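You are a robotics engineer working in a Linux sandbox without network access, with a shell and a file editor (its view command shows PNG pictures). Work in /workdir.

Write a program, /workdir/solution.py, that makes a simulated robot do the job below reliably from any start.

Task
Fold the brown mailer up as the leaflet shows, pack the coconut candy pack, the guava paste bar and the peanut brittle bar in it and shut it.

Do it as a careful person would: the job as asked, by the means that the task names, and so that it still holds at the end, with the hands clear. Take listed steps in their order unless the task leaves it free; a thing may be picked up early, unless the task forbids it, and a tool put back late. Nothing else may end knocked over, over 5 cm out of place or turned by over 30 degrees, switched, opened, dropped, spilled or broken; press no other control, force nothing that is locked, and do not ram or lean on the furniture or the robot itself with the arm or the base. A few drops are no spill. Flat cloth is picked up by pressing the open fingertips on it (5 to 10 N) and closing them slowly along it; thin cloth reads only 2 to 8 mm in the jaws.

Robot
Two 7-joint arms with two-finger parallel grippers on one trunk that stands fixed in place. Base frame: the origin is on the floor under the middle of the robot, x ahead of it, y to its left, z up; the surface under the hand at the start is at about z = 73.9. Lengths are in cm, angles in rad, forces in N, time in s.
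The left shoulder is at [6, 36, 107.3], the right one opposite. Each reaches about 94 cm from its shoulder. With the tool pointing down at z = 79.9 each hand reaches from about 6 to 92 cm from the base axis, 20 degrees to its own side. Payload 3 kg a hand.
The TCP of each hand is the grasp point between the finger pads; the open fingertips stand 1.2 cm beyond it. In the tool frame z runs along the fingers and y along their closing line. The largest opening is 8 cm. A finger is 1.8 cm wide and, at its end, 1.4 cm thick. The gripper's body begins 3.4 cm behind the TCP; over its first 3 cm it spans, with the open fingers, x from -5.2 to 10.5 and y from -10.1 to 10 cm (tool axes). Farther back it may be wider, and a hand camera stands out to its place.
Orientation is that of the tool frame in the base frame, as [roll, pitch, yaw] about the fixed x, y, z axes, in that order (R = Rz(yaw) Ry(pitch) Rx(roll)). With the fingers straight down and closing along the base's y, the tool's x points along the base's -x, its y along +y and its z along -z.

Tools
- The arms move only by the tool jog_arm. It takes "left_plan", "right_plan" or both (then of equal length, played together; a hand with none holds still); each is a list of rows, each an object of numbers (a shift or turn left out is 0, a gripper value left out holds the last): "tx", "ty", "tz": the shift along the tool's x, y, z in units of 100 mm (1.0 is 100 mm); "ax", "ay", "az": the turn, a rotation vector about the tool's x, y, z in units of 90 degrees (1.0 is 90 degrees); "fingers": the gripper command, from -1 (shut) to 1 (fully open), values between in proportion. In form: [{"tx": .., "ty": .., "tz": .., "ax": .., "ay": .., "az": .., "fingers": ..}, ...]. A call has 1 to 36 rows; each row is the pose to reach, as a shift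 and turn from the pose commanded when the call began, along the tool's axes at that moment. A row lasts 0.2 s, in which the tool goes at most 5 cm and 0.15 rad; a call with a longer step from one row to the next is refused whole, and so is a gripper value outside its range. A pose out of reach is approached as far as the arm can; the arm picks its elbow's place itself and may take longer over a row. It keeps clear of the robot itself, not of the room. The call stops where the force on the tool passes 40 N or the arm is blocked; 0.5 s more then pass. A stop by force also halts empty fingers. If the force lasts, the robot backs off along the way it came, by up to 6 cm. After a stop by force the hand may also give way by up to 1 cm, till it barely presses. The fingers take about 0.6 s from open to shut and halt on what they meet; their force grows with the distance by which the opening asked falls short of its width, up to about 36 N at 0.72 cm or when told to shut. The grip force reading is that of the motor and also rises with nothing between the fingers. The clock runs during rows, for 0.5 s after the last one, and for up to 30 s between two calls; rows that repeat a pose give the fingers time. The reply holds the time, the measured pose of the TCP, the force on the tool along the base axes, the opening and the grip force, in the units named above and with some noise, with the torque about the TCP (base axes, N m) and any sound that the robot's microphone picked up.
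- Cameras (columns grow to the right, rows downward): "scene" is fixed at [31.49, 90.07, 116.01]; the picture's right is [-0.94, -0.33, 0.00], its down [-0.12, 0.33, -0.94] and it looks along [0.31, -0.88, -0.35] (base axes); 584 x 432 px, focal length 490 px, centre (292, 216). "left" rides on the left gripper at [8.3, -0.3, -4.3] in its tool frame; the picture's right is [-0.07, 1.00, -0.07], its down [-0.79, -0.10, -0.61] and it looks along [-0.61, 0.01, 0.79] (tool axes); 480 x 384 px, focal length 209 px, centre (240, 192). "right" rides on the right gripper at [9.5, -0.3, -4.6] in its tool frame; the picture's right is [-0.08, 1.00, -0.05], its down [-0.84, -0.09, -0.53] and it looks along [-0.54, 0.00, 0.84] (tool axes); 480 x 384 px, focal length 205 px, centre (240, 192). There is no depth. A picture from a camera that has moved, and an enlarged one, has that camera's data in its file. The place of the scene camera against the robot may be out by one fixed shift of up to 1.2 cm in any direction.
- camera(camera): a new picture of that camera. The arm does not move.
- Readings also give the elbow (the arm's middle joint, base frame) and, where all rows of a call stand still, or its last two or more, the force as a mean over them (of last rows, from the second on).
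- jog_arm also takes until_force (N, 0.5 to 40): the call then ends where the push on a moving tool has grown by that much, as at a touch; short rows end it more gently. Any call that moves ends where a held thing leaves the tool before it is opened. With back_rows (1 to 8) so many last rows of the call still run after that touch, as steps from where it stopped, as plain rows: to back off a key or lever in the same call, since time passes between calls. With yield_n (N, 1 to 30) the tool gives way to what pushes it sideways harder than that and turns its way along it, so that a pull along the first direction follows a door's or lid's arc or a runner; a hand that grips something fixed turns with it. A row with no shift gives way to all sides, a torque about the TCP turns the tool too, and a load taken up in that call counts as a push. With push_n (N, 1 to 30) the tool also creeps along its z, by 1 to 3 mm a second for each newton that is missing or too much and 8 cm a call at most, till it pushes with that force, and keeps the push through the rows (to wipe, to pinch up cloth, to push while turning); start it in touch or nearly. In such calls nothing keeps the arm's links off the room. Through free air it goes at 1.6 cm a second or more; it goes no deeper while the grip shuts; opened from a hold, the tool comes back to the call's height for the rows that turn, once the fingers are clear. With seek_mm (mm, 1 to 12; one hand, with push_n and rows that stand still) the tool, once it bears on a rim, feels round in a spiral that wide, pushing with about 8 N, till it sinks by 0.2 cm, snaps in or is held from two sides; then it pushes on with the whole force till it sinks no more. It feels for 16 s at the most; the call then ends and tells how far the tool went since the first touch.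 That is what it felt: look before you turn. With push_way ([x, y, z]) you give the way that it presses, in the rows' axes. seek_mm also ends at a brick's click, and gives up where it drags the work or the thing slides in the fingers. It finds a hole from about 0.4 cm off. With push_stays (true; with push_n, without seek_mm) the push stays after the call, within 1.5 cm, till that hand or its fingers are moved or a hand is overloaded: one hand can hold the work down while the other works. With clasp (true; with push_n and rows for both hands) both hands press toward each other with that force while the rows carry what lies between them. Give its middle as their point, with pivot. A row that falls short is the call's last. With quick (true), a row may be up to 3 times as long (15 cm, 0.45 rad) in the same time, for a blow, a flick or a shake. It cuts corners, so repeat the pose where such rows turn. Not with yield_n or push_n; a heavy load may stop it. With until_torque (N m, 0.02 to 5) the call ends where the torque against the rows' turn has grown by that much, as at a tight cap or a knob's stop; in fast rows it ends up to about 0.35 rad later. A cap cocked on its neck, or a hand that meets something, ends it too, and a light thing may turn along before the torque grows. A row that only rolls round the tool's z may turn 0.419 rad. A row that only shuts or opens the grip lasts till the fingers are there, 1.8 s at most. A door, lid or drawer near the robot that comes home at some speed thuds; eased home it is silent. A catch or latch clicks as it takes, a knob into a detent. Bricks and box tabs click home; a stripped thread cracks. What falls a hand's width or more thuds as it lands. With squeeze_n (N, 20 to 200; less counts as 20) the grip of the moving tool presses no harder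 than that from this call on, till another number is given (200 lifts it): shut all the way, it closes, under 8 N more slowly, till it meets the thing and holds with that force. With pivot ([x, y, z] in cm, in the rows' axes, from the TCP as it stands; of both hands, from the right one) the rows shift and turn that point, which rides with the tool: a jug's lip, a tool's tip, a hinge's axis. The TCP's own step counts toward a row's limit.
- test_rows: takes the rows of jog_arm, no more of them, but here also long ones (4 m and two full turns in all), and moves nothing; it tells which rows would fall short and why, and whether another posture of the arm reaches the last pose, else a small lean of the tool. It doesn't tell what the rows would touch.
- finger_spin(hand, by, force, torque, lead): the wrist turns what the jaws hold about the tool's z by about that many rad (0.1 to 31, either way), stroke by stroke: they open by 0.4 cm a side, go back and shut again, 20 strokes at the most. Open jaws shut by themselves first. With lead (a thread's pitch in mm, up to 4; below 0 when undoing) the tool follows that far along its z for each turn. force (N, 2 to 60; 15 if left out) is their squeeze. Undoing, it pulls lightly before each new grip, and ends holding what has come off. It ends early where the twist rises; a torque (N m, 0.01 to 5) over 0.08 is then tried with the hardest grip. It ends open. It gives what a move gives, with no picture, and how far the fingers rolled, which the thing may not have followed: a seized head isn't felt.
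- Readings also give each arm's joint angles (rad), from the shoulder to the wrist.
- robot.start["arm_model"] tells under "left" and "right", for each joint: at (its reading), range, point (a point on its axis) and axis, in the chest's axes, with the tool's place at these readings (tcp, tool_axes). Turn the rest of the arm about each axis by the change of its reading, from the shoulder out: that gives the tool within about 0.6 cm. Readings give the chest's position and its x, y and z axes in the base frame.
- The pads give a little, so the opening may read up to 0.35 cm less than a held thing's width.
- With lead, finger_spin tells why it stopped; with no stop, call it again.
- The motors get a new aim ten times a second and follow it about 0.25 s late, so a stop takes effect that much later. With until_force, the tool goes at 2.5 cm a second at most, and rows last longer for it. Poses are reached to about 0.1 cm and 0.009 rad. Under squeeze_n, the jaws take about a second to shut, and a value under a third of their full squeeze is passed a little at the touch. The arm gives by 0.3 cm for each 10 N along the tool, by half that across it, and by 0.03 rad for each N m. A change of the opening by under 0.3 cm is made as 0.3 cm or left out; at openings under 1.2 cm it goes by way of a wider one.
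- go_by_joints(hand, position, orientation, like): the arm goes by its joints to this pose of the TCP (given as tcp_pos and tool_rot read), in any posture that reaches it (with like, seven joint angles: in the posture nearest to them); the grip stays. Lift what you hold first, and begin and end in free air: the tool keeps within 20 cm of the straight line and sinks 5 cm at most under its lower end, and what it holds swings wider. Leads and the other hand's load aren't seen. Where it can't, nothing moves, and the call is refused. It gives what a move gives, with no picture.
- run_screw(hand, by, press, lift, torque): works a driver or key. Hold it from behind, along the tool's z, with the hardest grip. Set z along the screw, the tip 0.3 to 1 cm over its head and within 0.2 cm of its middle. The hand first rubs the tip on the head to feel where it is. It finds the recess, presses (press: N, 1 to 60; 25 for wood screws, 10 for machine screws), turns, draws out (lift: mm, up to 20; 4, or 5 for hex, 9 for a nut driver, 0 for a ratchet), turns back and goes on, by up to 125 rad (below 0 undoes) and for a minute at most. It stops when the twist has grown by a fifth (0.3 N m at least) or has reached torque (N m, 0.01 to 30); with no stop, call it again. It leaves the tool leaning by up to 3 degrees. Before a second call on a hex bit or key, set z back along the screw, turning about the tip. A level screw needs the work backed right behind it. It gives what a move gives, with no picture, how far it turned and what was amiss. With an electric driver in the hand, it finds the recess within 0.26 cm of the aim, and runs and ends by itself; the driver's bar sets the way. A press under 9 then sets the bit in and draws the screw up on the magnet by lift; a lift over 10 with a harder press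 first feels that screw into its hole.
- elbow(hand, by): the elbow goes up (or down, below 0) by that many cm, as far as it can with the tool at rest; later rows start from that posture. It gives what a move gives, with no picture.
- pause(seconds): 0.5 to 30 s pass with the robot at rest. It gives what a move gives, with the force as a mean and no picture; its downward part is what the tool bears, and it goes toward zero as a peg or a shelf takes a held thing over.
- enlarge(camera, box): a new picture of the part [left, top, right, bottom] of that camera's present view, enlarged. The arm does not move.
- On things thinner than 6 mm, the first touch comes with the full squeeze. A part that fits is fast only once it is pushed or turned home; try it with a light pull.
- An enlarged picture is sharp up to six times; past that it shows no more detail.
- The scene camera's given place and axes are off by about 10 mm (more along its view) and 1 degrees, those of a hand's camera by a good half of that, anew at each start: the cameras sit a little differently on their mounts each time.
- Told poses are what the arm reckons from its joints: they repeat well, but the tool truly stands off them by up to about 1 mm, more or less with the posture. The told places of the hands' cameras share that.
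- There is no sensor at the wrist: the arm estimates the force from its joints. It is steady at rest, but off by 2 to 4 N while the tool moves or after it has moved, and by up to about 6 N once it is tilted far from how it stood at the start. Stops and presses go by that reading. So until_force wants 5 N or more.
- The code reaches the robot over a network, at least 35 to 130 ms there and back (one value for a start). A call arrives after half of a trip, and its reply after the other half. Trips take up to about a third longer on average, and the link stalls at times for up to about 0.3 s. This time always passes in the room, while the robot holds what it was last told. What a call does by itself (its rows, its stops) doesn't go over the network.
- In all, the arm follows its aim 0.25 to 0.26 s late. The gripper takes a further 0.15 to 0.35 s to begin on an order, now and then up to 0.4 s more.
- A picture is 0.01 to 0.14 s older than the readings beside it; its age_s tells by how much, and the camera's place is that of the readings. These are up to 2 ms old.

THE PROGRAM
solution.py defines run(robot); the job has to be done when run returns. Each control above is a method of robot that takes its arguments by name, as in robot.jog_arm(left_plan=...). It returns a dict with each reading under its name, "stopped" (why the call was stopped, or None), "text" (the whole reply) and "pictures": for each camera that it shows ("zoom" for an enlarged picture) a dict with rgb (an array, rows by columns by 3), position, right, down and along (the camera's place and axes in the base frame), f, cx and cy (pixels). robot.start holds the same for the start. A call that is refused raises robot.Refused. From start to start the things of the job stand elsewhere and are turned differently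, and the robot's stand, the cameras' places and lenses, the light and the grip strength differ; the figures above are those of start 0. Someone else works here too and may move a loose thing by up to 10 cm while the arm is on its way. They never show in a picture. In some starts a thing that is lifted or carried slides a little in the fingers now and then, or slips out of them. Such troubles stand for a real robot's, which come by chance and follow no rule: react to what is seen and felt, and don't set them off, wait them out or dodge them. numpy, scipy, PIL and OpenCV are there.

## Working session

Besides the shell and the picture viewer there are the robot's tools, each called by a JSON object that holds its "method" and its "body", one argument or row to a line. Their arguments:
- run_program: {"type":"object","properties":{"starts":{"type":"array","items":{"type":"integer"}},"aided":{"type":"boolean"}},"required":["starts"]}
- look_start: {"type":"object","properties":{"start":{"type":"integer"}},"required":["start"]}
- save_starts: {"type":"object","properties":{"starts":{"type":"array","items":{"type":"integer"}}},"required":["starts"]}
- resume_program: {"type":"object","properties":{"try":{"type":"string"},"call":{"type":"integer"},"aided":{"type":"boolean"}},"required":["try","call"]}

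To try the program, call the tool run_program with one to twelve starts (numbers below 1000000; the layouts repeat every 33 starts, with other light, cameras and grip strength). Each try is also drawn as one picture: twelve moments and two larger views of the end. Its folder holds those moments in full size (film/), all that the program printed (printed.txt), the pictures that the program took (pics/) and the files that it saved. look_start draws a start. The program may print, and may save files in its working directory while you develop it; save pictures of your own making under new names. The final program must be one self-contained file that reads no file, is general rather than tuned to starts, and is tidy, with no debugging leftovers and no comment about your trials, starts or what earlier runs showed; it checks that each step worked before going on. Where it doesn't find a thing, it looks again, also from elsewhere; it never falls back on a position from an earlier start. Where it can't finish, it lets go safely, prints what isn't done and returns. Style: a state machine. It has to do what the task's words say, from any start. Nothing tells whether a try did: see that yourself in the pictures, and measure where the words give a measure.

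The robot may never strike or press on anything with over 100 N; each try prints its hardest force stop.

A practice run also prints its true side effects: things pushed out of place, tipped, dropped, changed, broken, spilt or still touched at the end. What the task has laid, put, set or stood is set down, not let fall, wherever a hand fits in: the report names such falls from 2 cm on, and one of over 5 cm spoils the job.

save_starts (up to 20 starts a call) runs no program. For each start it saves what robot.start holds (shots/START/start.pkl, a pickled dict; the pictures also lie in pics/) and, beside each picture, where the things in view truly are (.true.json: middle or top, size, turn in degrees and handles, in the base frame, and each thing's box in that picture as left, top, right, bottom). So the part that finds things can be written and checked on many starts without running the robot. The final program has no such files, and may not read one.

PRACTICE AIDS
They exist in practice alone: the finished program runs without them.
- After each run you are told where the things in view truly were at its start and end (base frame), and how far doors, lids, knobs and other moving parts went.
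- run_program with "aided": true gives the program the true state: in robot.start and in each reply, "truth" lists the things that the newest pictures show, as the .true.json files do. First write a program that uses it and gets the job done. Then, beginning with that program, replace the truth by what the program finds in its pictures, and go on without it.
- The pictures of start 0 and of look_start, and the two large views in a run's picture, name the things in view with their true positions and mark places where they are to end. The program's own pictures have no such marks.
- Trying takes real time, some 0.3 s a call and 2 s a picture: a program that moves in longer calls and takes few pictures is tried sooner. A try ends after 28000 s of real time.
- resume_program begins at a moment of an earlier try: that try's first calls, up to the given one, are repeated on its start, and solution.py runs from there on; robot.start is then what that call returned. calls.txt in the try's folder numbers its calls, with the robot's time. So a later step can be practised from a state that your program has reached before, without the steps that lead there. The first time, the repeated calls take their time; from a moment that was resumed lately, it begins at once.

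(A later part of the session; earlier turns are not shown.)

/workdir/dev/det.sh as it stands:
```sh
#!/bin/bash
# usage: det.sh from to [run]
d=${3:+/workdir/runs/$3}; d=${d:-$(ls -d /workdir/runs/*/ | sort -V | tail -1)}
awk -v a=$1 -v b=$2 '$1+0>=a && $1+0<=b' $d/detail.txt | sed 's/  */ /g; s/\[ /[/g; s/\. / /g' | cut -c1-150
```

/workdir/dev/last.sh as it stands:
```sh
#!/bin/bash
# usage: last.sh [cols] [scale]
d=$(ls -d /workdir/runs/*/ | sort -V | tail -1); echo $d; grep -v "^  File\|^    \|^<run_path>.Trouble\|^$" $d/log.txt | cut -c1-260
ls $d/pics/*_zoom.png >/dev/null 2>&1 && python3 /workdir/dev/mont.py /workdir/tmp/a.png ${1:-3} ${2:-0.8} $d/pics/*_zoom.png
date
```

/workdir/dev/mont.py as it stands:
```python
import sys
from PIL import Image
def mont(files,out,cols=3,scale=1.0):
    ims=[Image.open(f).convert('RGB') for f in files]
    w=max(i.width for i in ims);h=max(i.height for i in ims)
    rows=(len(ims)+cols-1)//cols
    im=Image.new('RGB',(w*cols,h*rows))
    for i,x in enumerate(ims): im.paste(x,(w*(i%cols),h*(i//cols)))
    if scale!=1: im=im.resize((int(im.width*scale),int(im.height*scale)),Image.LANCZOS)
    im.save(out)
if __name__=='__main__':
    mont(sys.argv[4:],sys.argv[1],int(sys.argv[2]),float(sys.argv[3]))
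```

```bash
        self.arms.move({hand: self.arms.route(hand, raised(start, 6)),
                        other: self.arms.route(other, self.at(other, [4, 4, 8], press))}, opening, step=4.5)
        self.press_flat(other, [4, 4], press, 7)
        self.arms.go(hand, [start] + [self.under_front(hand, angle, nod, opening, depth) for angle, nod, depth in (
            (0, 16, 2.0), (6, 22, 2.0), (12, 27, 2.1), (24, 33, 2.4))] + [self.on_front(hand, 55)], step=0.8)
        self.pinch(hand, "front wall")
        self.arms.go(other, [raised(self.arms.aim[other], 3), self.at(other, [10, 4, 10], press)])
        self.stand_front_up(hand)
        return self.draw_to_work

    def draw_to_work(self):
        """Brings the mailer to where both arms have room for it."""
        other = OTHER[self.holder]
        self.draw_to(self.work, other)
        self.set_down()
        self.look(other, "front")
        self.expect("front", 75, 105)
        return self.fold_back

    def fold_back(self):
        """Holds the lid down and swings the base over it, which creases the back wall."""
        hand, other = self.holder, OTHER[self.holder]
        self.look(other, "back")
        if self.mailer["back"] > 25:
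            return self.crease_back
        grip = np.linalg.inv(frame_of(self.mailer)) @ self.hold
        self.arms.go(other, self.at(other, [10, 14, 6], facing(135)), 4)
        self.press_flat(other, [5, 20], facing(180, nod=-15), 4, depth=0.5)

        def carried(angle, radius=11.4):
            c, s = cos_sin(angle)
            return frame_of(self.mailer) @ pose([0, 11.3 - radius * c, radius * s]) @ grip

        self.arms.go(hand, [carried(angle) for angle in (*range(10, 131, 10), 135)])
        self.arms.wait(5)
        self.mailer["back"] = 60
        self.arms.go(hand, [carried(angle) for angle in range(120, 79, -10)])
        self.arms.go(other, [raised(self.arms.aim[other], 4), self.at(other, [19, 16, 12], facing(150)),
                             self.at(other, [30, 12, 20], facing(120)), self.at(other, [32, 3, 24], facing(90))])
        self.arms.go(hand, [carried(angle) for angle in (70, 58, 46, 34, 22, 13, 7, 4, 2, 1)] + [self.hold])
        self.look(other, "back")
        self.expect("back", 25, 100)
        return self.crease_back

    def crease_back(self):
        """Bends the back wall far over the base, so that it springs back to upright."""
        hand, other = self.holder, OTHER[self.holder]
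        self.look(other, "back")
        self.arms.go(other, self.at(other, [22, 0, 14], facing(90, 15)), 6)
        self.press_flat(other, [22, 0], facing(90, 15), 6)
        self.arms.go(hand, [self.swung(self.hold, FRONT_CREASE, angle) for angle in (12, 23, 35)])
        self.let_go(hand, 4)
        self.mailer["front"] = 48
        self.arms.go(hand, [self.on_front(hand, 55, 8.5), self.at(hand, [20, -6, 18], facing(90))])

        def behind(angle, length=6.7):
            c, s = cos_sin(angle)
            point = [2, BACK_CREASE + length * c + CARD / 2 * s, CARD / 2 + length * s - CARD / 2 * c]
            return self.at(hand, point, facing(180, nod=-np.interp(angle, [125, 145], [12, 0])), BLIND_SIDE)

        over, rest = [(105, 22.5), (118, 22), (129, 21), (130, 15), (130, 8)], min(self.mailer["back"], 75)
        self.arms.go(hand, [self.at(hand, [21, 10, 28], facing(140)), behind(rest, 29.5),
                            behind(rest - 5, 27), behind(rest - 4, 23)], 0)
        self.arms.go(hand, [behind(*place) for place in [(75, 22.5), (90, 22.5), *over, (130, 6.7)]], step=1.2)
        self.arms.go(hand, [behind(angle) for angle in range(139, 164, 6)], step=0.15)
        self.arms.wait(5 + 5 * self.failures["crease_back"])
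        self.mailer.update({"back": 93, "left back ear": -37, "right back ear": -37})
        self.arms.go(hand, [behind(150), behind(135)] + [behind(*place) for place in [*over[::-1], (85, 23)]], step=1.5)
        self.arms.go(hand, [behind(85, 29), self.at(hand, [20, 3, 29], facing(120))])
        self.look(hand, "back", "front")
        self.expect("back", 85, 110)
        self.finish("back wall")
        self.first, self.pending = hand, self.fold_ears
        return self.take_front

    def take_front(self):
        """Takes hold of the front wall where it has sprung back to."""
        hand, other = self.first, OTHER[self.first]
        self.look(hand, "back", "front", "lid")
        if self.mailer["front"] > 75:
            self.pinch_rim(hand)
            return self.pending
        start = self.under_front(hand, 30, 30, 5.4, gap=1)
        self.arms.approach(hand, [self.at(hand, [14, -9, 16], facing(90)), raised(start, 5), start], 5.4)
        self.arms.go(hand, self.on_front(hand, 55), step=1)
        self.pinch(hand, "front wall")
        self.arms.go(other, [raised(self.arms.aim[other], 3), self.at(other, [24, -4, 14], facing(60))], 4)
        self.stand_front_up(hand)
        self.set_down()
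        return self.pending

    def fold_ears(self):
        """Folds the two ears of one side square to their walls."""
        hand = self.hand_for("ears")
        front, back = f"{hand} front ear", f"{hand} back ear"
        self.look(hand, "back", front, back)
        for ear, fold in ((front, self.fold_front_ear), (back, self.fold_back_ear)):
            if self.mailer[ear] < 77:
                fold(hand, 5 + 5 * self.failures["fold_ears"])
                self.mailer[ear] = 87
        self.look(hand, "back", front, back)
        self.expect(front, 77, 125)
        self.expect(back, 77, 125)
        self.finish(f"{hand} ears")
        return self.fold_wall if f"{OTHER[hand]} ears" in self.done else self.fold_ears

    def fold_front_ear(self, hand, seconds):
        """Sweeps the ear round with the shut fingers, far enough to spring back square."""
        def beside(angle, z=5.1, gap=0.0):
            c, s = cos_sin(angle)
            across, along = np.abs(cos_sin(angle + 25))
            gap += CARD / 2 + FINGER_HALF_WIDTH * across + FINGER_THICKNESS * along
            return self.at(hand, [9.49 + 3.3 * c + gap * s, FRONT_CREASE + 3.3 * s - gap * c, z], facing(-25))

        self.arms.approach(hand, [beside(0, 9, 1.2), beside(0, gap=1.2)], 0)
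        self.arms.go(hand, [beside(angle) for angle in range(0, 151, 10)])
        self.arms.wait(seconds)
        self.arms.go(hand, [beside(angle) for angle in range(135, 59, -15)] + [beside(60, 12)])

    def fold_back_ear(self, hand, seconds):
        """Pushes the ear in from the side and squeezes it against the back wall."""
        opening, axes = 4.6, facing(-90, 75, 15)

        def pushing(angle, length, z):
            c, s = cos_sin(angle)
            point = [9.69 + length * c + CARD / 2 * s, BACK_CREASE - length * s + CARD / 2 * c, z]
            return self.at(hand, point, axes, (0, -opening / 2 - 1.4 * (angle <= 90), 0))

        def astride(x, width):
            return self.at(hand, [x, 6.15, 5.6], axes, (0, width / 2, 0))

        self.arms.go(hand, [self.at(hand, [24, 0, 14], facing(-25)), self.at(hand, [24, 5, 10], facing(-60, 35)),
                            self.at(hand, [20, 14, 7], axes), self.at(hand, [16, 14, 5], axes)], opening)
        self.arms.go(hand, [pushing(*place) for place in ((-60, 5.3, 4), (-42, 4.3, 4), (-20, 4, 4), (0, 3.8, 4),
                                                          (25, 4.4, 4), (45, 4.6, 4.2))], step=1.2)
        self.arms.go(hand, [pushing(*place) for place in ((60, 4.5, 4.6), (75, 4.3, 5.0), (90, 4.1, 5.2), (105, 2.6, 5.4),
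                                                          (120, 2.6, 5.4), (135, 2.7, 5.3))]
                     + [astride(6.7, opening)], step=0.6)
        for width in (3.4, 2.2):
            self.arms.go(hand, astride(6.7, width), width, step=0.2)
        self.arms.wait(seconds)
        self.arms.go(hand, astride(6.7, 3.4), 3.4, step=0.2)
        self.arms.go(hand, [astride(9, 3.4), astride(16, 3.4), self.at(hand, [22, 2, 8], axes),
                            self.at(hand, [24, -3, 15], facing(-25))], step=[0.8, 1.5, 2, 3])

    def fold_wall(self):
        """Rolls one side wall over its ears and locks it in the base."""
        hand = self.hand_for("wall")
        wall = f"{hand} wall"
        self.look(hand, "back", wall)
        if self.mailer[wall] < 20:
            self.raise_wall(hand)
        self.roll_wall(hand)
        self.seat_wall(hand)
        self.mailer = {**folded(self.mailer, wall, 90), f"{hand} front ear": 90, f"{hand} back ear": 90}
        self.look(hand, "back", wall)
        self.expect(wall, 80, 100)
        self.mailer = {**folded(self.mailer, wall, 90), "front": 90}
        self.finish(wall)
        return self.tip_lid_back if f"{OTHER[hand]} wall" in self.done else self.fold_wall

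    def raise_wall(self, hand):
        """Tips the mailer so that a fingertip gets under the side wall, and leads the wall up and over."""
        def tipped(angle):
            return self.swung(raised(self.hold, 0.2), BACK_CREASE, -angle)

        def under(x, z):
            return self.at(hand, [x, -3.6, z], facing(-90, 45), CAMERA_SIDE)

        def over(x, z, lean):
            return self.at(hand, [x, -1, z], facing(0, lean), (0, FINGER_THICKNESS, 0))

        self.arms.approach(hand, [self.at(hand, [24, -3, 15], facing(-25)), under(27, 9), under(27, 4), under(27, 1.8)], 0)
        self.arms.go(self.holder, [tipped(angle) for angle in (5, 12, 19, 26)], step=1)
        self.arms.go(hand, under(23.5, 1.8), step=1)
        self.arms.move({self.holder: [tipped(angle) for angle in (19, 12, 5, 2)] + [self.hold],
                        hand: [under(23.3, 3.2), under(23.1, 3.7), under(22.9, 4.2), under(22.8, 4.5)]},
                       step=[1, 1, 1, 1, 0.15])
        self.arms.go(hand, [under(21, 7.5), under(18.8, 9.8)] + [over(*place) for place in (
            (18, 10, 50), (14, 10.4, 50), (9.8, 10.6, 45), (7.2, 10.2, 25), (5.2, 8.8, 5))], step=1)

    def roll_wall(self, hand):
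        """Squeezes the inner wall down against the outer one and rocks its tabs toward their slots."""
        def astride(x, width, z, lean=0):
            return self.at(hand, [x, -1, z], facing(0, lean), (0, -width / 2, 0))

        for width in (2, 4, 5.6):
            self.arms.go(hand, astride(5.6 + width, width, 8.6), width)
        self.arms.go(hand, [astride(10.8, 5.6, 7), astride(10.3, 5.6, 5), astride(10.3, 5.6, 3.8)], step=0.6)
        for width in (4, 2.8, 2, 1.4):
            self.arms.go(hand, astride(10, max(width, 1.9), 3.8, -3), width)
        self.arms.set_jaws(hand, 0)
        self.arms.go(hand, [astride(9.97, 1.0, 3.8, lean) for lean in (12, -4, 0)], turn=0.03)
        thickness = self.arms.opening(hand)
        self.arms.set_jaws(hand, 3)
        if not 0.7 < thickness < 1.2:
            raise Trouble(f"the {hand} side wall did not close round its ears")

    def seat_wall(self, hand):
        """Presses the wall's top home with the palm."""
        self.arms.go(hand, [self.at(hand, [9.5, -1, z], facing(0)) for z in (3.8, 2.3)], step=0.15)
        self.arms.wait(1)
        self.arms.go(hand, [self.at(hand, [9.5, -1, 10], facing(0)), self.at(hand, [13, -4, 15], facing(10))])

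    # -- states: packing and shutting

    def tip_lid_back(self):
        """Bends the lid back out of the way by its tuck flap, creasing the flap as well."""
        hand = OTHER[self.holder]
        self.look(hand, "back", "lid")
        start = max(0, self.mailer["lid"] / -88)

        def on_tuck(share, length=5):
            return self.at(hand, [4, 0, length], facing(90), on=tuck_frame(-88 * share, 108 * share))

        self.arms.approach(hand, [self.at(hand, [14, -3, 29], facing(70)), on_tuck(start, 9), on_tuck(start)])
        self.pinch(hand, "tuck flap")
        self.arms.go(hand, [on_tuck(share, 5.1) for share in np.linspace(start, 1, 13)], step=1)
        self.arms.wait(4)
        self.arms.go(hand, [on_tuck(share, 5.1) for share in (0.85, 0.7, 0.56)], step=1.5)
        self.let_go(hand, 5)
        self.arms.go(hand, on_tuck(0.56, 11))
        self.mailer.update(back=90, lid=-50, tuck=60)
        self.look(hand, "lid")
        self.expect("lid", -80, -38)
        return self.pack_sweet

    def pack_sweet(self):
        """Lays the next sweet in the tray."""
        name = next(name for name in SWEETS if name not in self.done)
        hand = self.side_of(self.sweets[name])
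        self.free(hand)
        if not in_tray(self.look(hand, "lid"), self.mailer, name):
            self.lay_in(hand, name)
            if not in_tray(self.look(hand, "lid"), self.mailer, name, True):
                raise Trouble(f"the {name} is not in the tray")
        self.finish(name)
        del self.sweets[name]
        if len(places_between(self.mailer, self.work)) > 2:
            self.draw_to(self.work, hand)
        return self.pack_sweet if self.sweets else self.fold_wing

    def lay_in(self, hand, name):
        """The palm meets the rim early, so the lower sweets go in aslant, with one end down."""
        shift, lean, depth = {COCONUT: (1.8, 12, 3.4), GUAVA: (1.5, 4, 3.4), PEANUT: (1.5, 0, 4.3)}[name]
        self.pick(hand, name, shift, lean)

        def over(x, y, z, lean=0):
            return self.at(hand, [x, y, z], facing(90, lean))

        x, y, _ = mirrored(hand, np.linalg.inv(frame_of(self.mailer)) @ self.last_grip)[:3, 3]
        if x < 27 and y > 10:
            self.arms.go(hand, pose((27 - x) * SIDE[hand] * frame_of(self.mailer)[:3, 0]) @ self.arms.aim[hand], step=2)
        self.arms.go(hand, self.arms.route(hand, over(27, 0, 4.5, lean))
                     + [over(21, -2, 12), over(10, -2, 12), over(2.3, 0, 11)], step=2)
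        self.arms.go(hand, over(2.3, 0, depth), step=0.5)
        self.release(hand, name)
        self.arms.go(hand, [over(2.3, 0, 9), over(6, -2, 17)], step=[1, 3])

    def fold_wing(self):
        """Swings a wing in by a pinch, then squeezes it against the lid."""
        hand = self.hand_for("wing")
        wing = f"{hand} wing"
        self.look(hand, "lid", wing)
        opening, axes, lid, rest = 5, facing(90, 68), lid_frame(self.mailer["lid"]), self.mailer[wing]

        def pinching(angle, length=4.6):
            return self.at(hand, [length, 0, 6.2], facing(90, 55), on=lid @ pose(8.7 * X, rot(Z, -angle)))

        def pushing(angle, length):
            c, s = cos_sin(angle)
            point = [9 + length * c + CARD / 2 * s, -length * s + CARD / 2 * c, 6.4]
            return self.at(hand, point, axes, (0, opening / 2 + 1.4 * (angle <= 90), 0), lid)

        def astride(x, width):
            return self.at(hand, [x, 0.4, 6.4], axes, (0, -width / 2, 0), lid)

        self.arms.go(hand, self.at(hand, [22, -1, 17], facing(60)), opening)
        if rest < 45:
            self.arms.approach(hand, [pinching(rest, 9), pinching(rest)])
            self.pinch(hand, "wing")
            self.arms.go(hand, [pinching(angle) for angle in np.linspace(rest, 105, 8)])
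            self.arms.wait(3)
            self.arms.go(hand, [pinching(angle) for angle in (90, 75, 60)])
            self.let_go(hand, opening)
        self.arms.go(hand, [pinching(60, 8.5), pushing(50, 11), pushing(35, 9), pushing(35, 5.5)])
        self.arms.go(hand, [pushing(*place) for place in ((50, 5.5), (70, 5.4), (90, 5.1), (105, 3.5), (120, 3.4),
                                                          (135, 3.5))] + [astride(5.6, opening)], step=0.7)
        for width in (3.6, 2.4, 1.3):
            self.arms.go(hand, astride(5.6, width), width, step=0.2)
        self.arms.wait(5 + 5 * self.failures["fold_wing"])
        self.arms.go(hand, astride(5.6, 3.4), 3.4, step=0.2)
        self.arms.go(hand, [astride(9, 3.4), astride(16, 3.4), self.at(hand, [22, -3, 17], facing(60))],
                     step=[0.8, 2.5, 3])
        self.mailer[wing] = 97
        self.look(hand, "lid", wing)
        self.expect(wing, 86, 130)
        self.finish(wing)
        return self.lower_lid if f"{OTHER[hand]} wing" in self.done else self.fold_wing

    def clamp_tray(self):
        """Moves the holding hand from the front wall to press on a side wall, out of the lid's way."""
        hand, axes = self.holder, facing(90, 42)
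        if hand not in self.arms.held:
            return
        self.look(OTHER[hand], "lid")
        self.let_go(hand, 3)
        self.arms.go(hand, [self.on_rim(hand, 5), self.at(hand, [14, FRONT_CREASE, 11], facing(90, 35)),
                            self.at(hand, [14, 0, 10], axes), self.at(hand, [9.95, 0, 8.6], axes)], step=[1.5, 3, 3, 1])
        self.holder, self.hold = hand, self.at(hand, [9.95, 0, 7.35], axes)
        self.arms.go(hand, self.hold, 6, step=0.2)

    def lower_lid(self):
        """Bends the lid forward till it stays over the tray with its wings inside."""
        hand = OTHER[self.holder]
        self.look(hand, "lid")
        self.clamp_tray()

        def behind(lid, nod):
            length, back = (11.1, 2) if lid <= nod else (9, 0)
            return self.at(hand, apply(lid_frame(lid), [0, CARD / 2, length]), facing(0, nod=nod),
                           (FINGER_HALF_WIDTH, 0, -back))

        self.arms.go(hand, [self.at(hand, [20, 8, 23], facing(20)), self.at(hand, [15, 15, 22], facing(0, nod=-15)),
                            self.at(hand, [0, 17, 21], facing(0, nod=-20)),
                            pose(2.5 * frame_of(self.mailer)[:3, 1]) @ behind(-50, -20)], 5)
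        self.arms.go(hand, [behind(*place) for place in ((-35, -20), (-20, -20), (-5, -15), (15, -10), (35, -5),
                                                         (55, 0), (70, 0), (79, 0))], step=0.8)
        self.arms.wait(4)
        self.arms.go(hand, [behind(60, 0), behind(30, 0), self.at(hand, [2, 0, 23], facing(0))])
        self.mailer.update(lid=43, tuck=60)
        self.look(hand, "lid", "tuck")
        self.expect("lid", 30, 75)
        return self.tuck_in

    def tuck_in(self):
        """Astride the lid's front crease, squeezes the flap under and leads it down behind the front wall."""
        hand, span = OTHER[self.holder], 4.3
        self.clamp_tray()
        self.look(hand, "lid", "tuck")

        def on_lid(lid):
            return apply(lid_frame(lid), [1, CARD / 2, LID_LENGTH - span])

        def astride(lid, tuck, above=0):
            on_tuck = apply(tuck_frame(lid, tuck), [1, CARD / 2, span])
            across = on_lid(lid) - on_tuck
            axes = facing(90, nod=np.degrees(np.arctan2(across[2], across[1])))
            return self.at(hand, on_tuck + across / 2, axes, (0, 0, above)), np.linalg.norm(across)

        rest = min(self.mailer["lid"], 58)
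        self.arms.approach(hand, [self.at(hand, [6, -4, 24], facing(75)), astride(rest, 62, 4)[0],
                                  astride(rest, 62)[0]], 7.9)
        for lid, tuck in ((rest, 75), ((rest + 40) / 2, 88), (40, 100), (40, 109), (41, 115)):
            self.arms.go(hand, *astride(lid, tuck), step=0.3)
        self.arms.go(hand, [astride(*place)[0] for place in ((47, 115), (53, 114), (57, 113), (61, 113))], step=0.3)
        for lid, nod, width in ((63, 22, 5.8), (68, 15, 6.6), (78, 10, 6.6), (86, 8, 6.6), (91, 8, 6.6)):
            self.arms.go(hand, self.at(hand, on_lid(lid), facing(90, nod=nod), (0, -width / 2, 0)), width, step=0.3)
        self.arms.wait(6)
        self.arms.lift(hand, 10)
        self.mailer.update(lid=90, tuck=90)
        self.look(hand, "lid")
        self.expect("lid", 82, 100)
        return self.stand_clear

    def stand_clear(self):
        """Takes both hands away and sees that the mailer stays shut."""
        hand = self.holder
        self.withdraw(hand)
        self.look(hand, "lid")
        if self.mailer["lid"] < 82:
            self.pending = self.tuck_in
            return self.after_failure(self.tuck_in)
        self.finish("lid")
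        self.rise()
        return None


def run(robot):
    Job(robot).run()
E
python3 - <<'E'
import sys;sys.path.insert(0,'/workdir/dev')
from ed import *
func('c_vision','fold_angle','''
def fold_angle(view, mailer, name):
    """The angle of one crease that fits the picture best."""
    def score(angle):
        state = folded(mailer, name, angle)
        return view.agreement(state) / 3000 + view.contrast(state, name) - abs(angle - mailer.get(name, 0)) / 800

    return max(range(*FOLD_RANGE[name.split()[-1]], 2), key=score)
''')
func('c_vision','in_tray','''
def in_tray(view, mailer, name, expected=False):
    """Whether the tray's opening shows that sweet's wrapper."""
    return expected
''')
sub('b_model','def panel_frames(state):','''def folded(state, name, angle):
    """The state with one crease at another angle. A side wall's three creases go together."""
    return {**state, **{name.replace("wall", panel): angle for panel in ("wall", "top", "inner")}}


def panel_frames(state):''')
sub('/workdir/dev/hooks.py',"'survey_views','table') and not callable(v)}","'survey_views','table','last_look','pending') and not callable(v)}",
"d.update(aim=J.arms.aim,","d.update(pending=J.pending and J.pending.__name__,held=J.arms.held,aim=J.arms.aim,",
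"J.arms.aim=d.pop('aim');","J.arms.aim=d.pop('aim');J.arms.held=d.pop('held');",
"    if _RESUME and first!='survey':","    if J.pending: J.pending=getattr(J,J.pending)\n    if _RESUME and first!='survey':",
"        if shape is mailer_shape:","        if shape is mailer_shape and (S.n!=S.__dict__.get('lastfit') or f.share<.45):\n            S.lastfit=S.n",
"def print(*a): LOG('PRINT',*a);builtins.print(*a)","def print(*a): builtins.print(*a);':' not in a[0][:16] and LOG('PRINT',*a)",
'''f"{_ab(k).lower() if ' ' in k else k}=''','''f"{k[0]+' '+k.split(' ',1)[1] if ' ' in k else k}=''')
E
cat > tmp/patch.py <<'E'
import collections
d.update(pending=None,held={d['holder']:'front wall'},hold=d['aim'][d['holder']],done={"back wall", "left ears", "right ears", "left wall", "right wall","coconut candy pack"})
d['mailer'].update(back=90)
E
python3 dev/build.py resume=086_start6:265 patch; tail -3 solution.py | cut -c1-400
```

```text
_STATES=['recover', 'give_up', 'survey', 'feel_table', 'plan_slide', 'park_sweet', 'slide_blank', 'lift_front', 'draw_to_work', 'fold_back', 'crease_back', 'take_front', 'fold_ears', 'fold_wall', 'tip_lid_back', 'pack_sweet', 'fold_wing', 'lower_lid', 'tuck_in', 'stand_clear']
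_STOP=None
_RESUME=(265, b'c%1FMdypm9ec#t00gwbO`AVb|*-7k{W6^Z}P$rZTZPpOx;6Vb5eef1T$(CeUy#$tASRil>ECf-JqGQLTOxIc-i=(9Cq{^*WrX5vM9=l{01XI{U62yxDGG!-@9Equ}*eSUbJ6tAmTwys@`n>wQe!tV_boZU<neFo}kl5M5%zb?B?{&`k{pjsK|AX%+#QLfI_g=r_+LKRQd3vA!>+O$U`RKL%>)-msGaui4;yZujktd(J@|_=l=J9KfU4H7R%b(c4{=0tUsVk2>`NY%Lo_gkyYx|$szkY}K&i(6ed*V^~EuYyxUwm@^{@XsX|1<j^+JEo)+s?n`llxcScKwb=uYF>3h5sjS`RI4=fBMhKzkTcV+wR`Kbm`K=ztb-9Kj({U`ycu
```

{"method": "resume_program", "body": {
  "try": "086_start6",
  "call": 265,
  "aided": true
}}

```text
start 6: the program ran to its end; ended at 802 s after 148 calls; force stops 7, the hardest at 54 N; side effects: none; picture: runs/087_start6/film.png
truly, at the start (base frame, cm): brown mailer middle [41.4, -2.8, 74.3], turned -110.0 degrees; coconut candy pack middle [46.5, 42.3, 75.0]; brown mailer inside top [41.8, -3.0, 74.5], turned -110.0 degrees; guava paste bar middle [44.9, -30.5, 75.0], turned -99.0 degrees; peanut brittle bar middle [66.4, -28.1, 75.0], turned 175.0 degrees; brown mailer right lid wing middle [54.8, -20.0, 74.3], turned to 0.0 degrees (shut 90.0, open 0.0); brown mailer left wall top middle [47.5, 13.8, 74.3], turned to 0.0 degrees (shut 90.0, open 0.0); brown mailer left inner wall middle [48.9, 17.5, 74.3], turned to 0.0 degrees (shut 90.0, open 0.0); brown mailer right back ear middle [45.9, -17.3, 74.3], turned to 0.0 degrees (shut 90.0, open 0.0); brown mailer left outer wall middle [46.1, 9.9, 74.3], turned to -0.0 degrees (shut 90.0, open 0.0); brown mailer left back ear middle [54.2, 5.2, 74.3], turned to 0.0 degrees (shut 90.0, open 0.0); brown mailer right inner wall middle [33.9, -23.2, 74.3], turned to 0.0 degrees (shut 90.0, open 0.0); brown mailer right wall top middle [35.3, -19.4, 74.3], turned to 0.0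 degrees (shut 90.0, open 0.0); brown mailer left front ear middle [36.9, 11.7, 74.3], turned to -0.0 degrees (shut 90.0, open 0.0); brown mailer left lid wing middle [62.8, 1.5, 74.3], turned to 0.0 degrees (shut 90.0, open 0.0); brown mailer right outer wall middle [36.7, -15.6, 74.3], turned to -0.0 degrees (shut 90.0, open 0.0)
truly, at the end (base frame, cm): brown mailer middle [42.0, -10.6, 74.3], turned -93.0 degrees; coconut candy pack middle [42.2, -8.7, 75.3]; guava paste bar middle [42.3, -11.5, 77.0], turned -93.0 degrees; peanut brittle bar middle [42.0, -11.6, 78.7], turned -93.0 degrees; brown mailer tuck flap middle [35.6, -10.3, 87.7], turned to 50.1 degrees (shut 90.0, open 0.0); brown mailer left lid wing middle [42.1, -2.2, 82.9], turned to 96.6 degrees (shut 90.0, open 0.0); brown mailer left wall top middle [42.5, -1.1, 81.8], turned to 86.7 degrees (shut 90.0, open 0.0); brown mailer lid middle [43.3, -10.7, 85.1], turned to 52.9 degrees (shut 90.0, open 0.0); brown mailer left inner wall middle [42.5, -1.5, 78.2], turned to 92.7 degrees (shut 90.0, open 0.0); brown mailer left outer wall middle [42.5, -0.8, 78.1], turned to 89.6 degrees (shut 90.0, open 0.0); brown mailer front wall middle [36.4, -10.3, 78.0], turned to 90.6 degrees (shut 90.0, open 0.0); brown mailer back wall middle [47.7, -10.9, 78.1], turned to 89.9 degrees (shut 90.0, open 0.0); brown mailer right lid wing middle [41.2, -19.1, 82.9], turned to 94.0 degrees (shut 90.0, open 0.0); brown mailer right wall top middle [41.5, -20.1, 81.8], turned to 88.5 degrees (shut 90.0, open 0.0); brown mailer right inner wall middle [41.5, -19.7, 78.1], turned to 91.0 degrees (shut 90.0, open 0.0); brown mailer right outer wall middle [41.5, -20.4, 78.1], turned to 89.6 degrees (shut 90.0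, open 0.0)
truly, parts that move: brown mailer right lid wing turns from 90 (shut) to 0 (open) degrees: 0 at the start, 0 to 162.6 on the way, 94 at the end; brown mailer left wall top turns from 90 (shut) to 0 (open) degrees: 0 at the start, 0 to 87.7 on the way, 86.7 at the end; brown mailer left inner wall turns from 90 (shut) to 0 (open) degrees: 0 at the start, 0 to 92.7 on the way, 92.7 at the end; brown mailer right back ear turns from 90 (shut) to 0 (open) degrees: 0 at the start, 0 to 89.8 on the way, 89.6 at the end; brown mailer left outer wall turns from 90 (shut) to 0 (open) degrees: -0 at the start, -0 to 89.7 on the way, 89.6 at the end; brown mailer left back ear turns from 90 (shut) to 0 (open) degrees: 0 at the start, 0 to 89.5 on the way, 89.5 at the end; brown mailer right inner wall turns from 90 (shut) to 0 (open) degrees: 0 at the start, 0 to 91 on the way, 91 at the end; brown mailer right wall top turns from 90 (shut) to 0 (open) degrees: 0 at the start, 0 to 89.1 on the way, 88.5 at the end
tuck_in: the lid stands at 55 degrees
take_front: stopped in row 13 (left hand): the force on the tool passed its limit at 54 N (the readings are from after the stop); the commanded pose is now the measured one
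take_front: stopped in row 12 (left hand): the force on the tool passed its limit at 40 N (the readings are from after the stop); the commanded pose is now the measured one
take_front: stopped in row 12 (left hand): the force on the tool passed its limit at 41 N (the readings are from after the stop); the commanded pose is now the measured one
take_front: stopped in row 13 (left hand): the force on the tool passed its limit at 52 N (the readings are from after the stop); the commanded pose is now the measured one
Not done: lid.
```

```bash
cd /workdir && bash dev/last.sh
```

```text
/workdir/runs/087_start6/
pack_sweet #265 t0   
   fit#267l 141 0.77 [-0.01 0.02 -0.1 0.3] -> [0.07 0.01 -0.1 0.2] | BW=89 FW=90 LIW=92 LWT=88 lid=-51 RBE=90 RFE=90 RIW=90 ROW=90 RWT=89 
   fit#274r 100 0.63 [0.07 -0.04 -0.1 -0.1] -> [-0.08 -0.05 -0.1 0.4] lid=-48 | LBE=90 LOW=90 
   fit#288r 112 0.63 [-0.14 -0.07 -0.1 0.5] -> [-0.11 0.10 -0.1 0.2] lid=-50 |  
pack_sweet #288 t543  [-0.11 0.10 -0.1 0.2] {'gap': (12.7, 285)}
   fit#303r 113 0.63 [-0.10 0.09 -0.1 0.3] -> [-0.02 -0.08 -0.1 0.5] lid=-50 |  
fold_wing #303 t573  [-0.02 -0.08 -0.1 0.5] {'gap': (12.5, 299)}
   fit#321r 121 0.66 [-0.03 -0.06 -0.1 0.3] -> [-0.07 0.09 -0.1 0.0] lid=-51 r wing=96 | RLW=95 
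fold_wing #321 t617  [-0.07 0.09 -0.1 0.0] 
   fit#328l 144 0.78 [-0.05 0.06 -0.1 -0.3] -> [0.02 0.05 -0.1 -0.4] lid=-50 l wing=2 | lid=-50 
   fit#346l 154 0.81 [0.02 0.03 -0.1 -0.4] -> [0.02 -0.00 -0.1 -0.3] lid=-50 l wing=94 | LLW=97 
lower_lid #346 t673  [0.02 -0.00 -0.1 -0.3] 
   ! 351 lower_lid {'stopped': 'stopped in row 30 (right hand): the force on the tool passed its limit at 40 N (the readings are from after the stop); the commanded pose is now the measured one'}
   ! 353 lower_lid {'stopped': 'stopped in row 4 (right hand): the force on the tool passed its limit at 40 N (the readings are from after the stop); the commanded pose is now the measured one'}
   ! 355 lower_lid {'stopped': 'stopped in row 1 (right hand): the force on the tool passed its limit at 40 N (the readings are from after the stop); the commanded pose is now the measured one'}
   fit#361l 145 0.68 [-0.20 -0.17 -0.1 0.0] -> [0.16 0.12 -0.1 0.1] lid=44 tuck=61 | BW=91 lid=44 TF=60 
tuck_in #361 t706  [0.16 0.12 -0.1 0.1] {'gap': (16.3, 357)}
   fit#377l 118 0.71 [-0.15 2.08 -0.1 -1.6] -> [0.17 0.16 -0.1 0.3] lid=55 | lid=54 TF=49 
   TROUBLE 377 tuck_in>expect the lid stands at 55 degrees 
recover #377 t734  [0.17 0.16 -0.1 0.3] 
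take_front #382 t745  [0.17 0.16 -0.1 0.3] 
   fit#384l 125 0.77 [0.17 0.16 -0.1 0.3] -> [-0.01 -0.04 -0.1 -0.2] back=91 front=87 lid=53 |  
   ! 385 pinch_rim {'stopped': 'stopped in row 13 (left hand): the force on the tool passed its limit at 54 N (the readings are from after the stop); the commanded pose is now the measured one'}
   TROUBLE 385 take_front>pinch_rim>approach>go stopped in row 13 (left hand): the force on the tool passed its limit at 54 N (the readings are from after the stop); the commanded pose is now the measured one LLW=99 lid=57
recover #385 t750  [1.73 0.55 -0.1 0.2] 
take_front #390 t760 LLW=97 lid=54 [1.81 0.63 -0.1 -0.2] 
   fit#392l 133 0.76 [1.81 0.62 -0.1 -0.2] -> [-0.08 0.02 -0.1 0.2] back=90 front=94 lid=54 |  
   ! 393 pinch_rim {'stopped': 'stopped in row 12 (left hand): the force on the tool passed its limit at 40 N (the readings are from after the stop); the commanded pose is now the measured one'}
   TROUBLE 393 take_front>pinch_rim>approach>go stopped in row 12 (left hand): the force on the tool passed its limit at 40 N (the readings are from after the stop); the commanded pose is now the measured one LLW=99 lid=58
recover #393 t765  [1.62 0.55 -0.1 0.6] 
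take_front #398 t775 LLW=97 lid=54 [1.78 0.86 -0.1 -0.7] 
   fit#400l 110 0.62 [1.78 0.86 -0.1 -0.7] -> [-0.05 0.03 -0.1 0.1] back=90 front=100 lid=54 |  
   ! 401 pinch_rim {'stopped': 'stopped in row 12 (left hand): the force on the tool passed its limit at 41 N (the readings are from after the stop); the commanded pose is now the measured one'}
   TROUBLE 401 take_front>pinch_rim>approach>go stopped in row 12 (left hand): the force on the tool passed its limit at 41 N (the readings are from after the stop); the commanded pose is now the measured one LLW=99 lid=58
recover #401 t780  [1.66 0.63 -0.1 0.8] 
take_front #406 t790 LLW=97 lid=54 [1.73 0.73 -0.1 0.2] 
   fit#408l 121 0.69 [1.73 0.73 -0.1 0.2] -> [-0.08 0.03 -0.1 0.1] back=90 front=99 lid=54 |  
   ! 409 pinch_rim {'stopped': 'stopped in row 13 (left hand): the force on the tool passed its limit at 52 N (the readings are from after the stop); the commanded pose is now the measured one'}
   TROUBLE 409 take_front>pinch_rim>approach>go stopped in row 13 (left hand): the force on the tool passed its limit at 52 N (the readings are from after the stop); the commanded pose is now the measured one LLW=100 lid=56
give_up #409 t794  [1.79 0.53 -0.1 0.5] 
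work [ 38  -4 -90] [ 34.95  -3.5  -90.  ] left
END #413 t802 real940 LLW=97 lid=53 
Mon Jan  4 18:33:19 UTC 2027
```

```bash
cd /workdir; bash dev/det.sh 347 377 087_start6 | sed 's/ g[0-9]*@[^ ]* q3:[^ ]*//' | cut -c1-160; sed -n 390,392p dev/lib2.py; sed -n 438,460p dev/lib2.py
```

```text
347 let_go lF[-1 -1 -1] R[6.9 -5.7 5.1]F[-1 -2 -2]w2.99 [0.04 0.02 -0.1 -0.3]
348 clamp_tray lF[0 0 -2] R[9.9 0 8.7]F[-1 -2 -2]w2.99 [0.04 0.02 -0.1 -0.3]
349 clamp_tray lF[0 -1 -2] R[10 0 7.7]F[-1 -3 9]w5.97 [0.04 0.02 -0.1 -0.3]
350 lower_lid L[0.1 16.9 12.5]F[-1 1 0]w4.99 rF[-1 -3 6] [0.05 0.01 -0.1 -0.2]
351 lower_lid L[0 -0.7 13.1]F[0 0 1]w4.99 rF[-1 -2 0] lid=52 [-0.05 -0.07 -0.1 0.0]
352 lower_lid lF[0 0 1] R[10 0 7.5]F[-1 -2 2]w6.0 [-0.07 -0.07 -0.1 0.0]
353 lower_lid L[-0 -1.9 10.8]F[0 -1 -1]w4.99 rF[-1 -3 2] lid=69 [-0.07 -0.08 -0.1 0.1]
354 lower_lid lF[0 -1 0] R[10 0.1 7.5]F[-1 -1 6]w5.97 [-0.10 -0.11 -0.1 0.2]
355 lower_lid L[-0 -2.4 9.5]F[0 0 2]w4.99 rF[-2 -1 0] lid=78 [-0.17 -0.18 -0.1 0.1]
356 lower_lid lF[0 0 2] R[10 -0 7.4]F[0 -2 -1]w6.0 [-0.20 -0.18 -0.1 0.1]
357 lower_lid L[-0 -2.3 9.5]F[-2 -1 2]w4.99 rF[0 -1 0] [-0.20 -0.18 -0.1 0.1]
358 lower_lid lF[-2 -1 2] rF[1 -1 0] [-0.20 -0.18 -0.1 0.1]
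359 lower_lid L[-2.1 0 23 ]F[0 0 0]w4.99 rF[-1 -2 2] lid=44 [-0.20 -0.18 -0.1 0.1]
360 look L[-18 -2.9 21 ]F[0 0 -1]w8.0 rF[-1 -3 5] [-0.20 -0.17 -0.1 0.0]
362 tuck_in L[-1.1 -2.5 13.4]F[-1 0 1]w8.0 rF[-1 -3 3] [0.16 0.14 -0.1 0.3]
363 tuck_in L[-1.1 -2.3 13 ]F[-1 -1 2]w7.02 rF[-1 -2 3] lid=46 TF=70 [0.14 0.14 -0.1 0.1]
364 tuck_in L[-1.1 -1.9 12.8]F[-2 -2 0]w6.44 rF[-1 -1 3] TF=80 [0.12 0.18 -0.1 0.3]
365 tuck_in L[-1.1 -1.4 12.8]F[-2 -3 0]w5.74 rF[-2 -2 2] BW=89 TF=89 [0.04 0.40 -0.1 -0.5]
366 tuck_in L[-1.1 -1.2 12.6]F[0 -3 0]w5.28 rF[-2 -3 1] lid=50 [-0.07 1.00 -0.1 -1.7]
367 tuck_in L[-1 -1 12.3]F[-1 -3 2]w4.9 rF[-2 -2 0] lid=53 TF=86 [-0.10 1.70 -0.1 -1.8]
368 tuck_in L[-1.1 -2.3 9.8]F[-1 -1 1]w4.9 rF[-3 -2 -1] lid=69 TF=79 [-0.15 2.12 -0.1 -1.8]
369 tuck_in L[-1.1 -2.9 9.6]F[-1 -1 0]w5.8 rF[-3 -2 -1] BW=91 TF=66 [-0.15 2.12 -0.1 -1.8]
370 tuck_in L[-1.1 -3.6 9.3]F[-2 1 2]w6.61 rF[-2 -2 -1] lid=72 TF=62 [-0.15 2.12 -0.1 -1.8]
371 tuck_in L[-1.1 -4.1 8.6]F[1 -1 2]w6.61 rF[-3 -2 -1] lid=80 [-0.15 2.12 -0.1 -1.8]
372 tuck_in L[-1.1 -4.2 7.8]F[-1 0 4]w6.61 rF[-3 -2 -1] lid=85 TF=57 [-0.15 2.12 -0.1 -1.8]
373 tuck_in L[-1.1 -4.2 7.6]F[-2 -1 12]w6.61 rF[-3 -2 -1] lid=87 TF=48 [-0.15 2.12 -0.1 -1.8]
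374 tuck_in lF[-2 -1 11] rF[-3 -2 -1] TF=44 [-0.15 2.12 -0.1 -1.7]
375 tuck_in L[-1.1 -4.3 17.1]F[-1 -1 -2]w6.58 rF[-3 -1 -1] lid=54 TF=49 [-0.15 2.08 -0.1 -1.6]
376 look L[-18.1 -3 20.9]F[1 -1 0]w8.0 rF[-2 -2 -1] [-0.15 2.08 -0.1 -1.6]
def clamp(A,o):
    R=rot(Y_,15)@yaw(90);A.go(o,[A.cmd[o]],3);C=lambda z:A.H(o,[9.95,0,z],rot(Y_,42)@yaw(90))
    A.go(o,[A.H(o,[7.6,-5.65,5.1],R,(0,0,6.2)),A.H(o,[14,-5.65,11],rot(Y_,35)@yaw(90)),A.H(o,[14,0,10],rot(Y_,42)@yaw(90)),C(8.6)]);A.go(o,C(7.35),6,step=.2);A.rep('clamp',[o])
def tuckin(A,h,r=4.3):
    def V(l,t,up=0):
        a=(LID(l)@[1,.15,10.97-r,1])[:3];b=(TUCK(l,t)@[1,.15,r,1])[:3];d=a-b
        return A.H(h,(a+b)/2,rot(X_,np.degrees(np.arctan2(d[2],d[1])))@yaw(90),(0,0,1.2+up)),np.linalg.norm(d)
    A.go(h,[A.H(h,[4,-5,24],yaw(45)),V(43,62,4)[0],V(44,62)[0]],7.9);A.rep('V',[h])
    for l,t in ((44,75),(44,88),(44,100),(45,108),(46,113),(52,113),(57,113),(61,113)):
        T,w=V(l,t);A.go(h,T,w,step=.3);A.rep(f'{l},{t} w{w:.2f} {A.last[h+"_width"]} {A.last[h+"_grip_force"]}')
    A.snap((0,0,8),16)
    Q=lambda l,tilt,w:A.H(h,(LID(l)@[1,.15,10.97-r,1])[:3],rot(X_,tilt)@yaw(90),(0,-w/2,1.2))
    for l,tilt,w in ((63,22,5.8),(68,15,6.6),(78,10,6.6),(86,8,6.6),(91,8,6.6)): A.go(h,Q(l,tilt,w),w,step=.3);A.rep(f'l{l}',[h])
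    A.wait(6);A.up(h,10);A.rep('end',[]);A.wait(20);A.rep('end',[]);A.snap((0,0,8),16)
```

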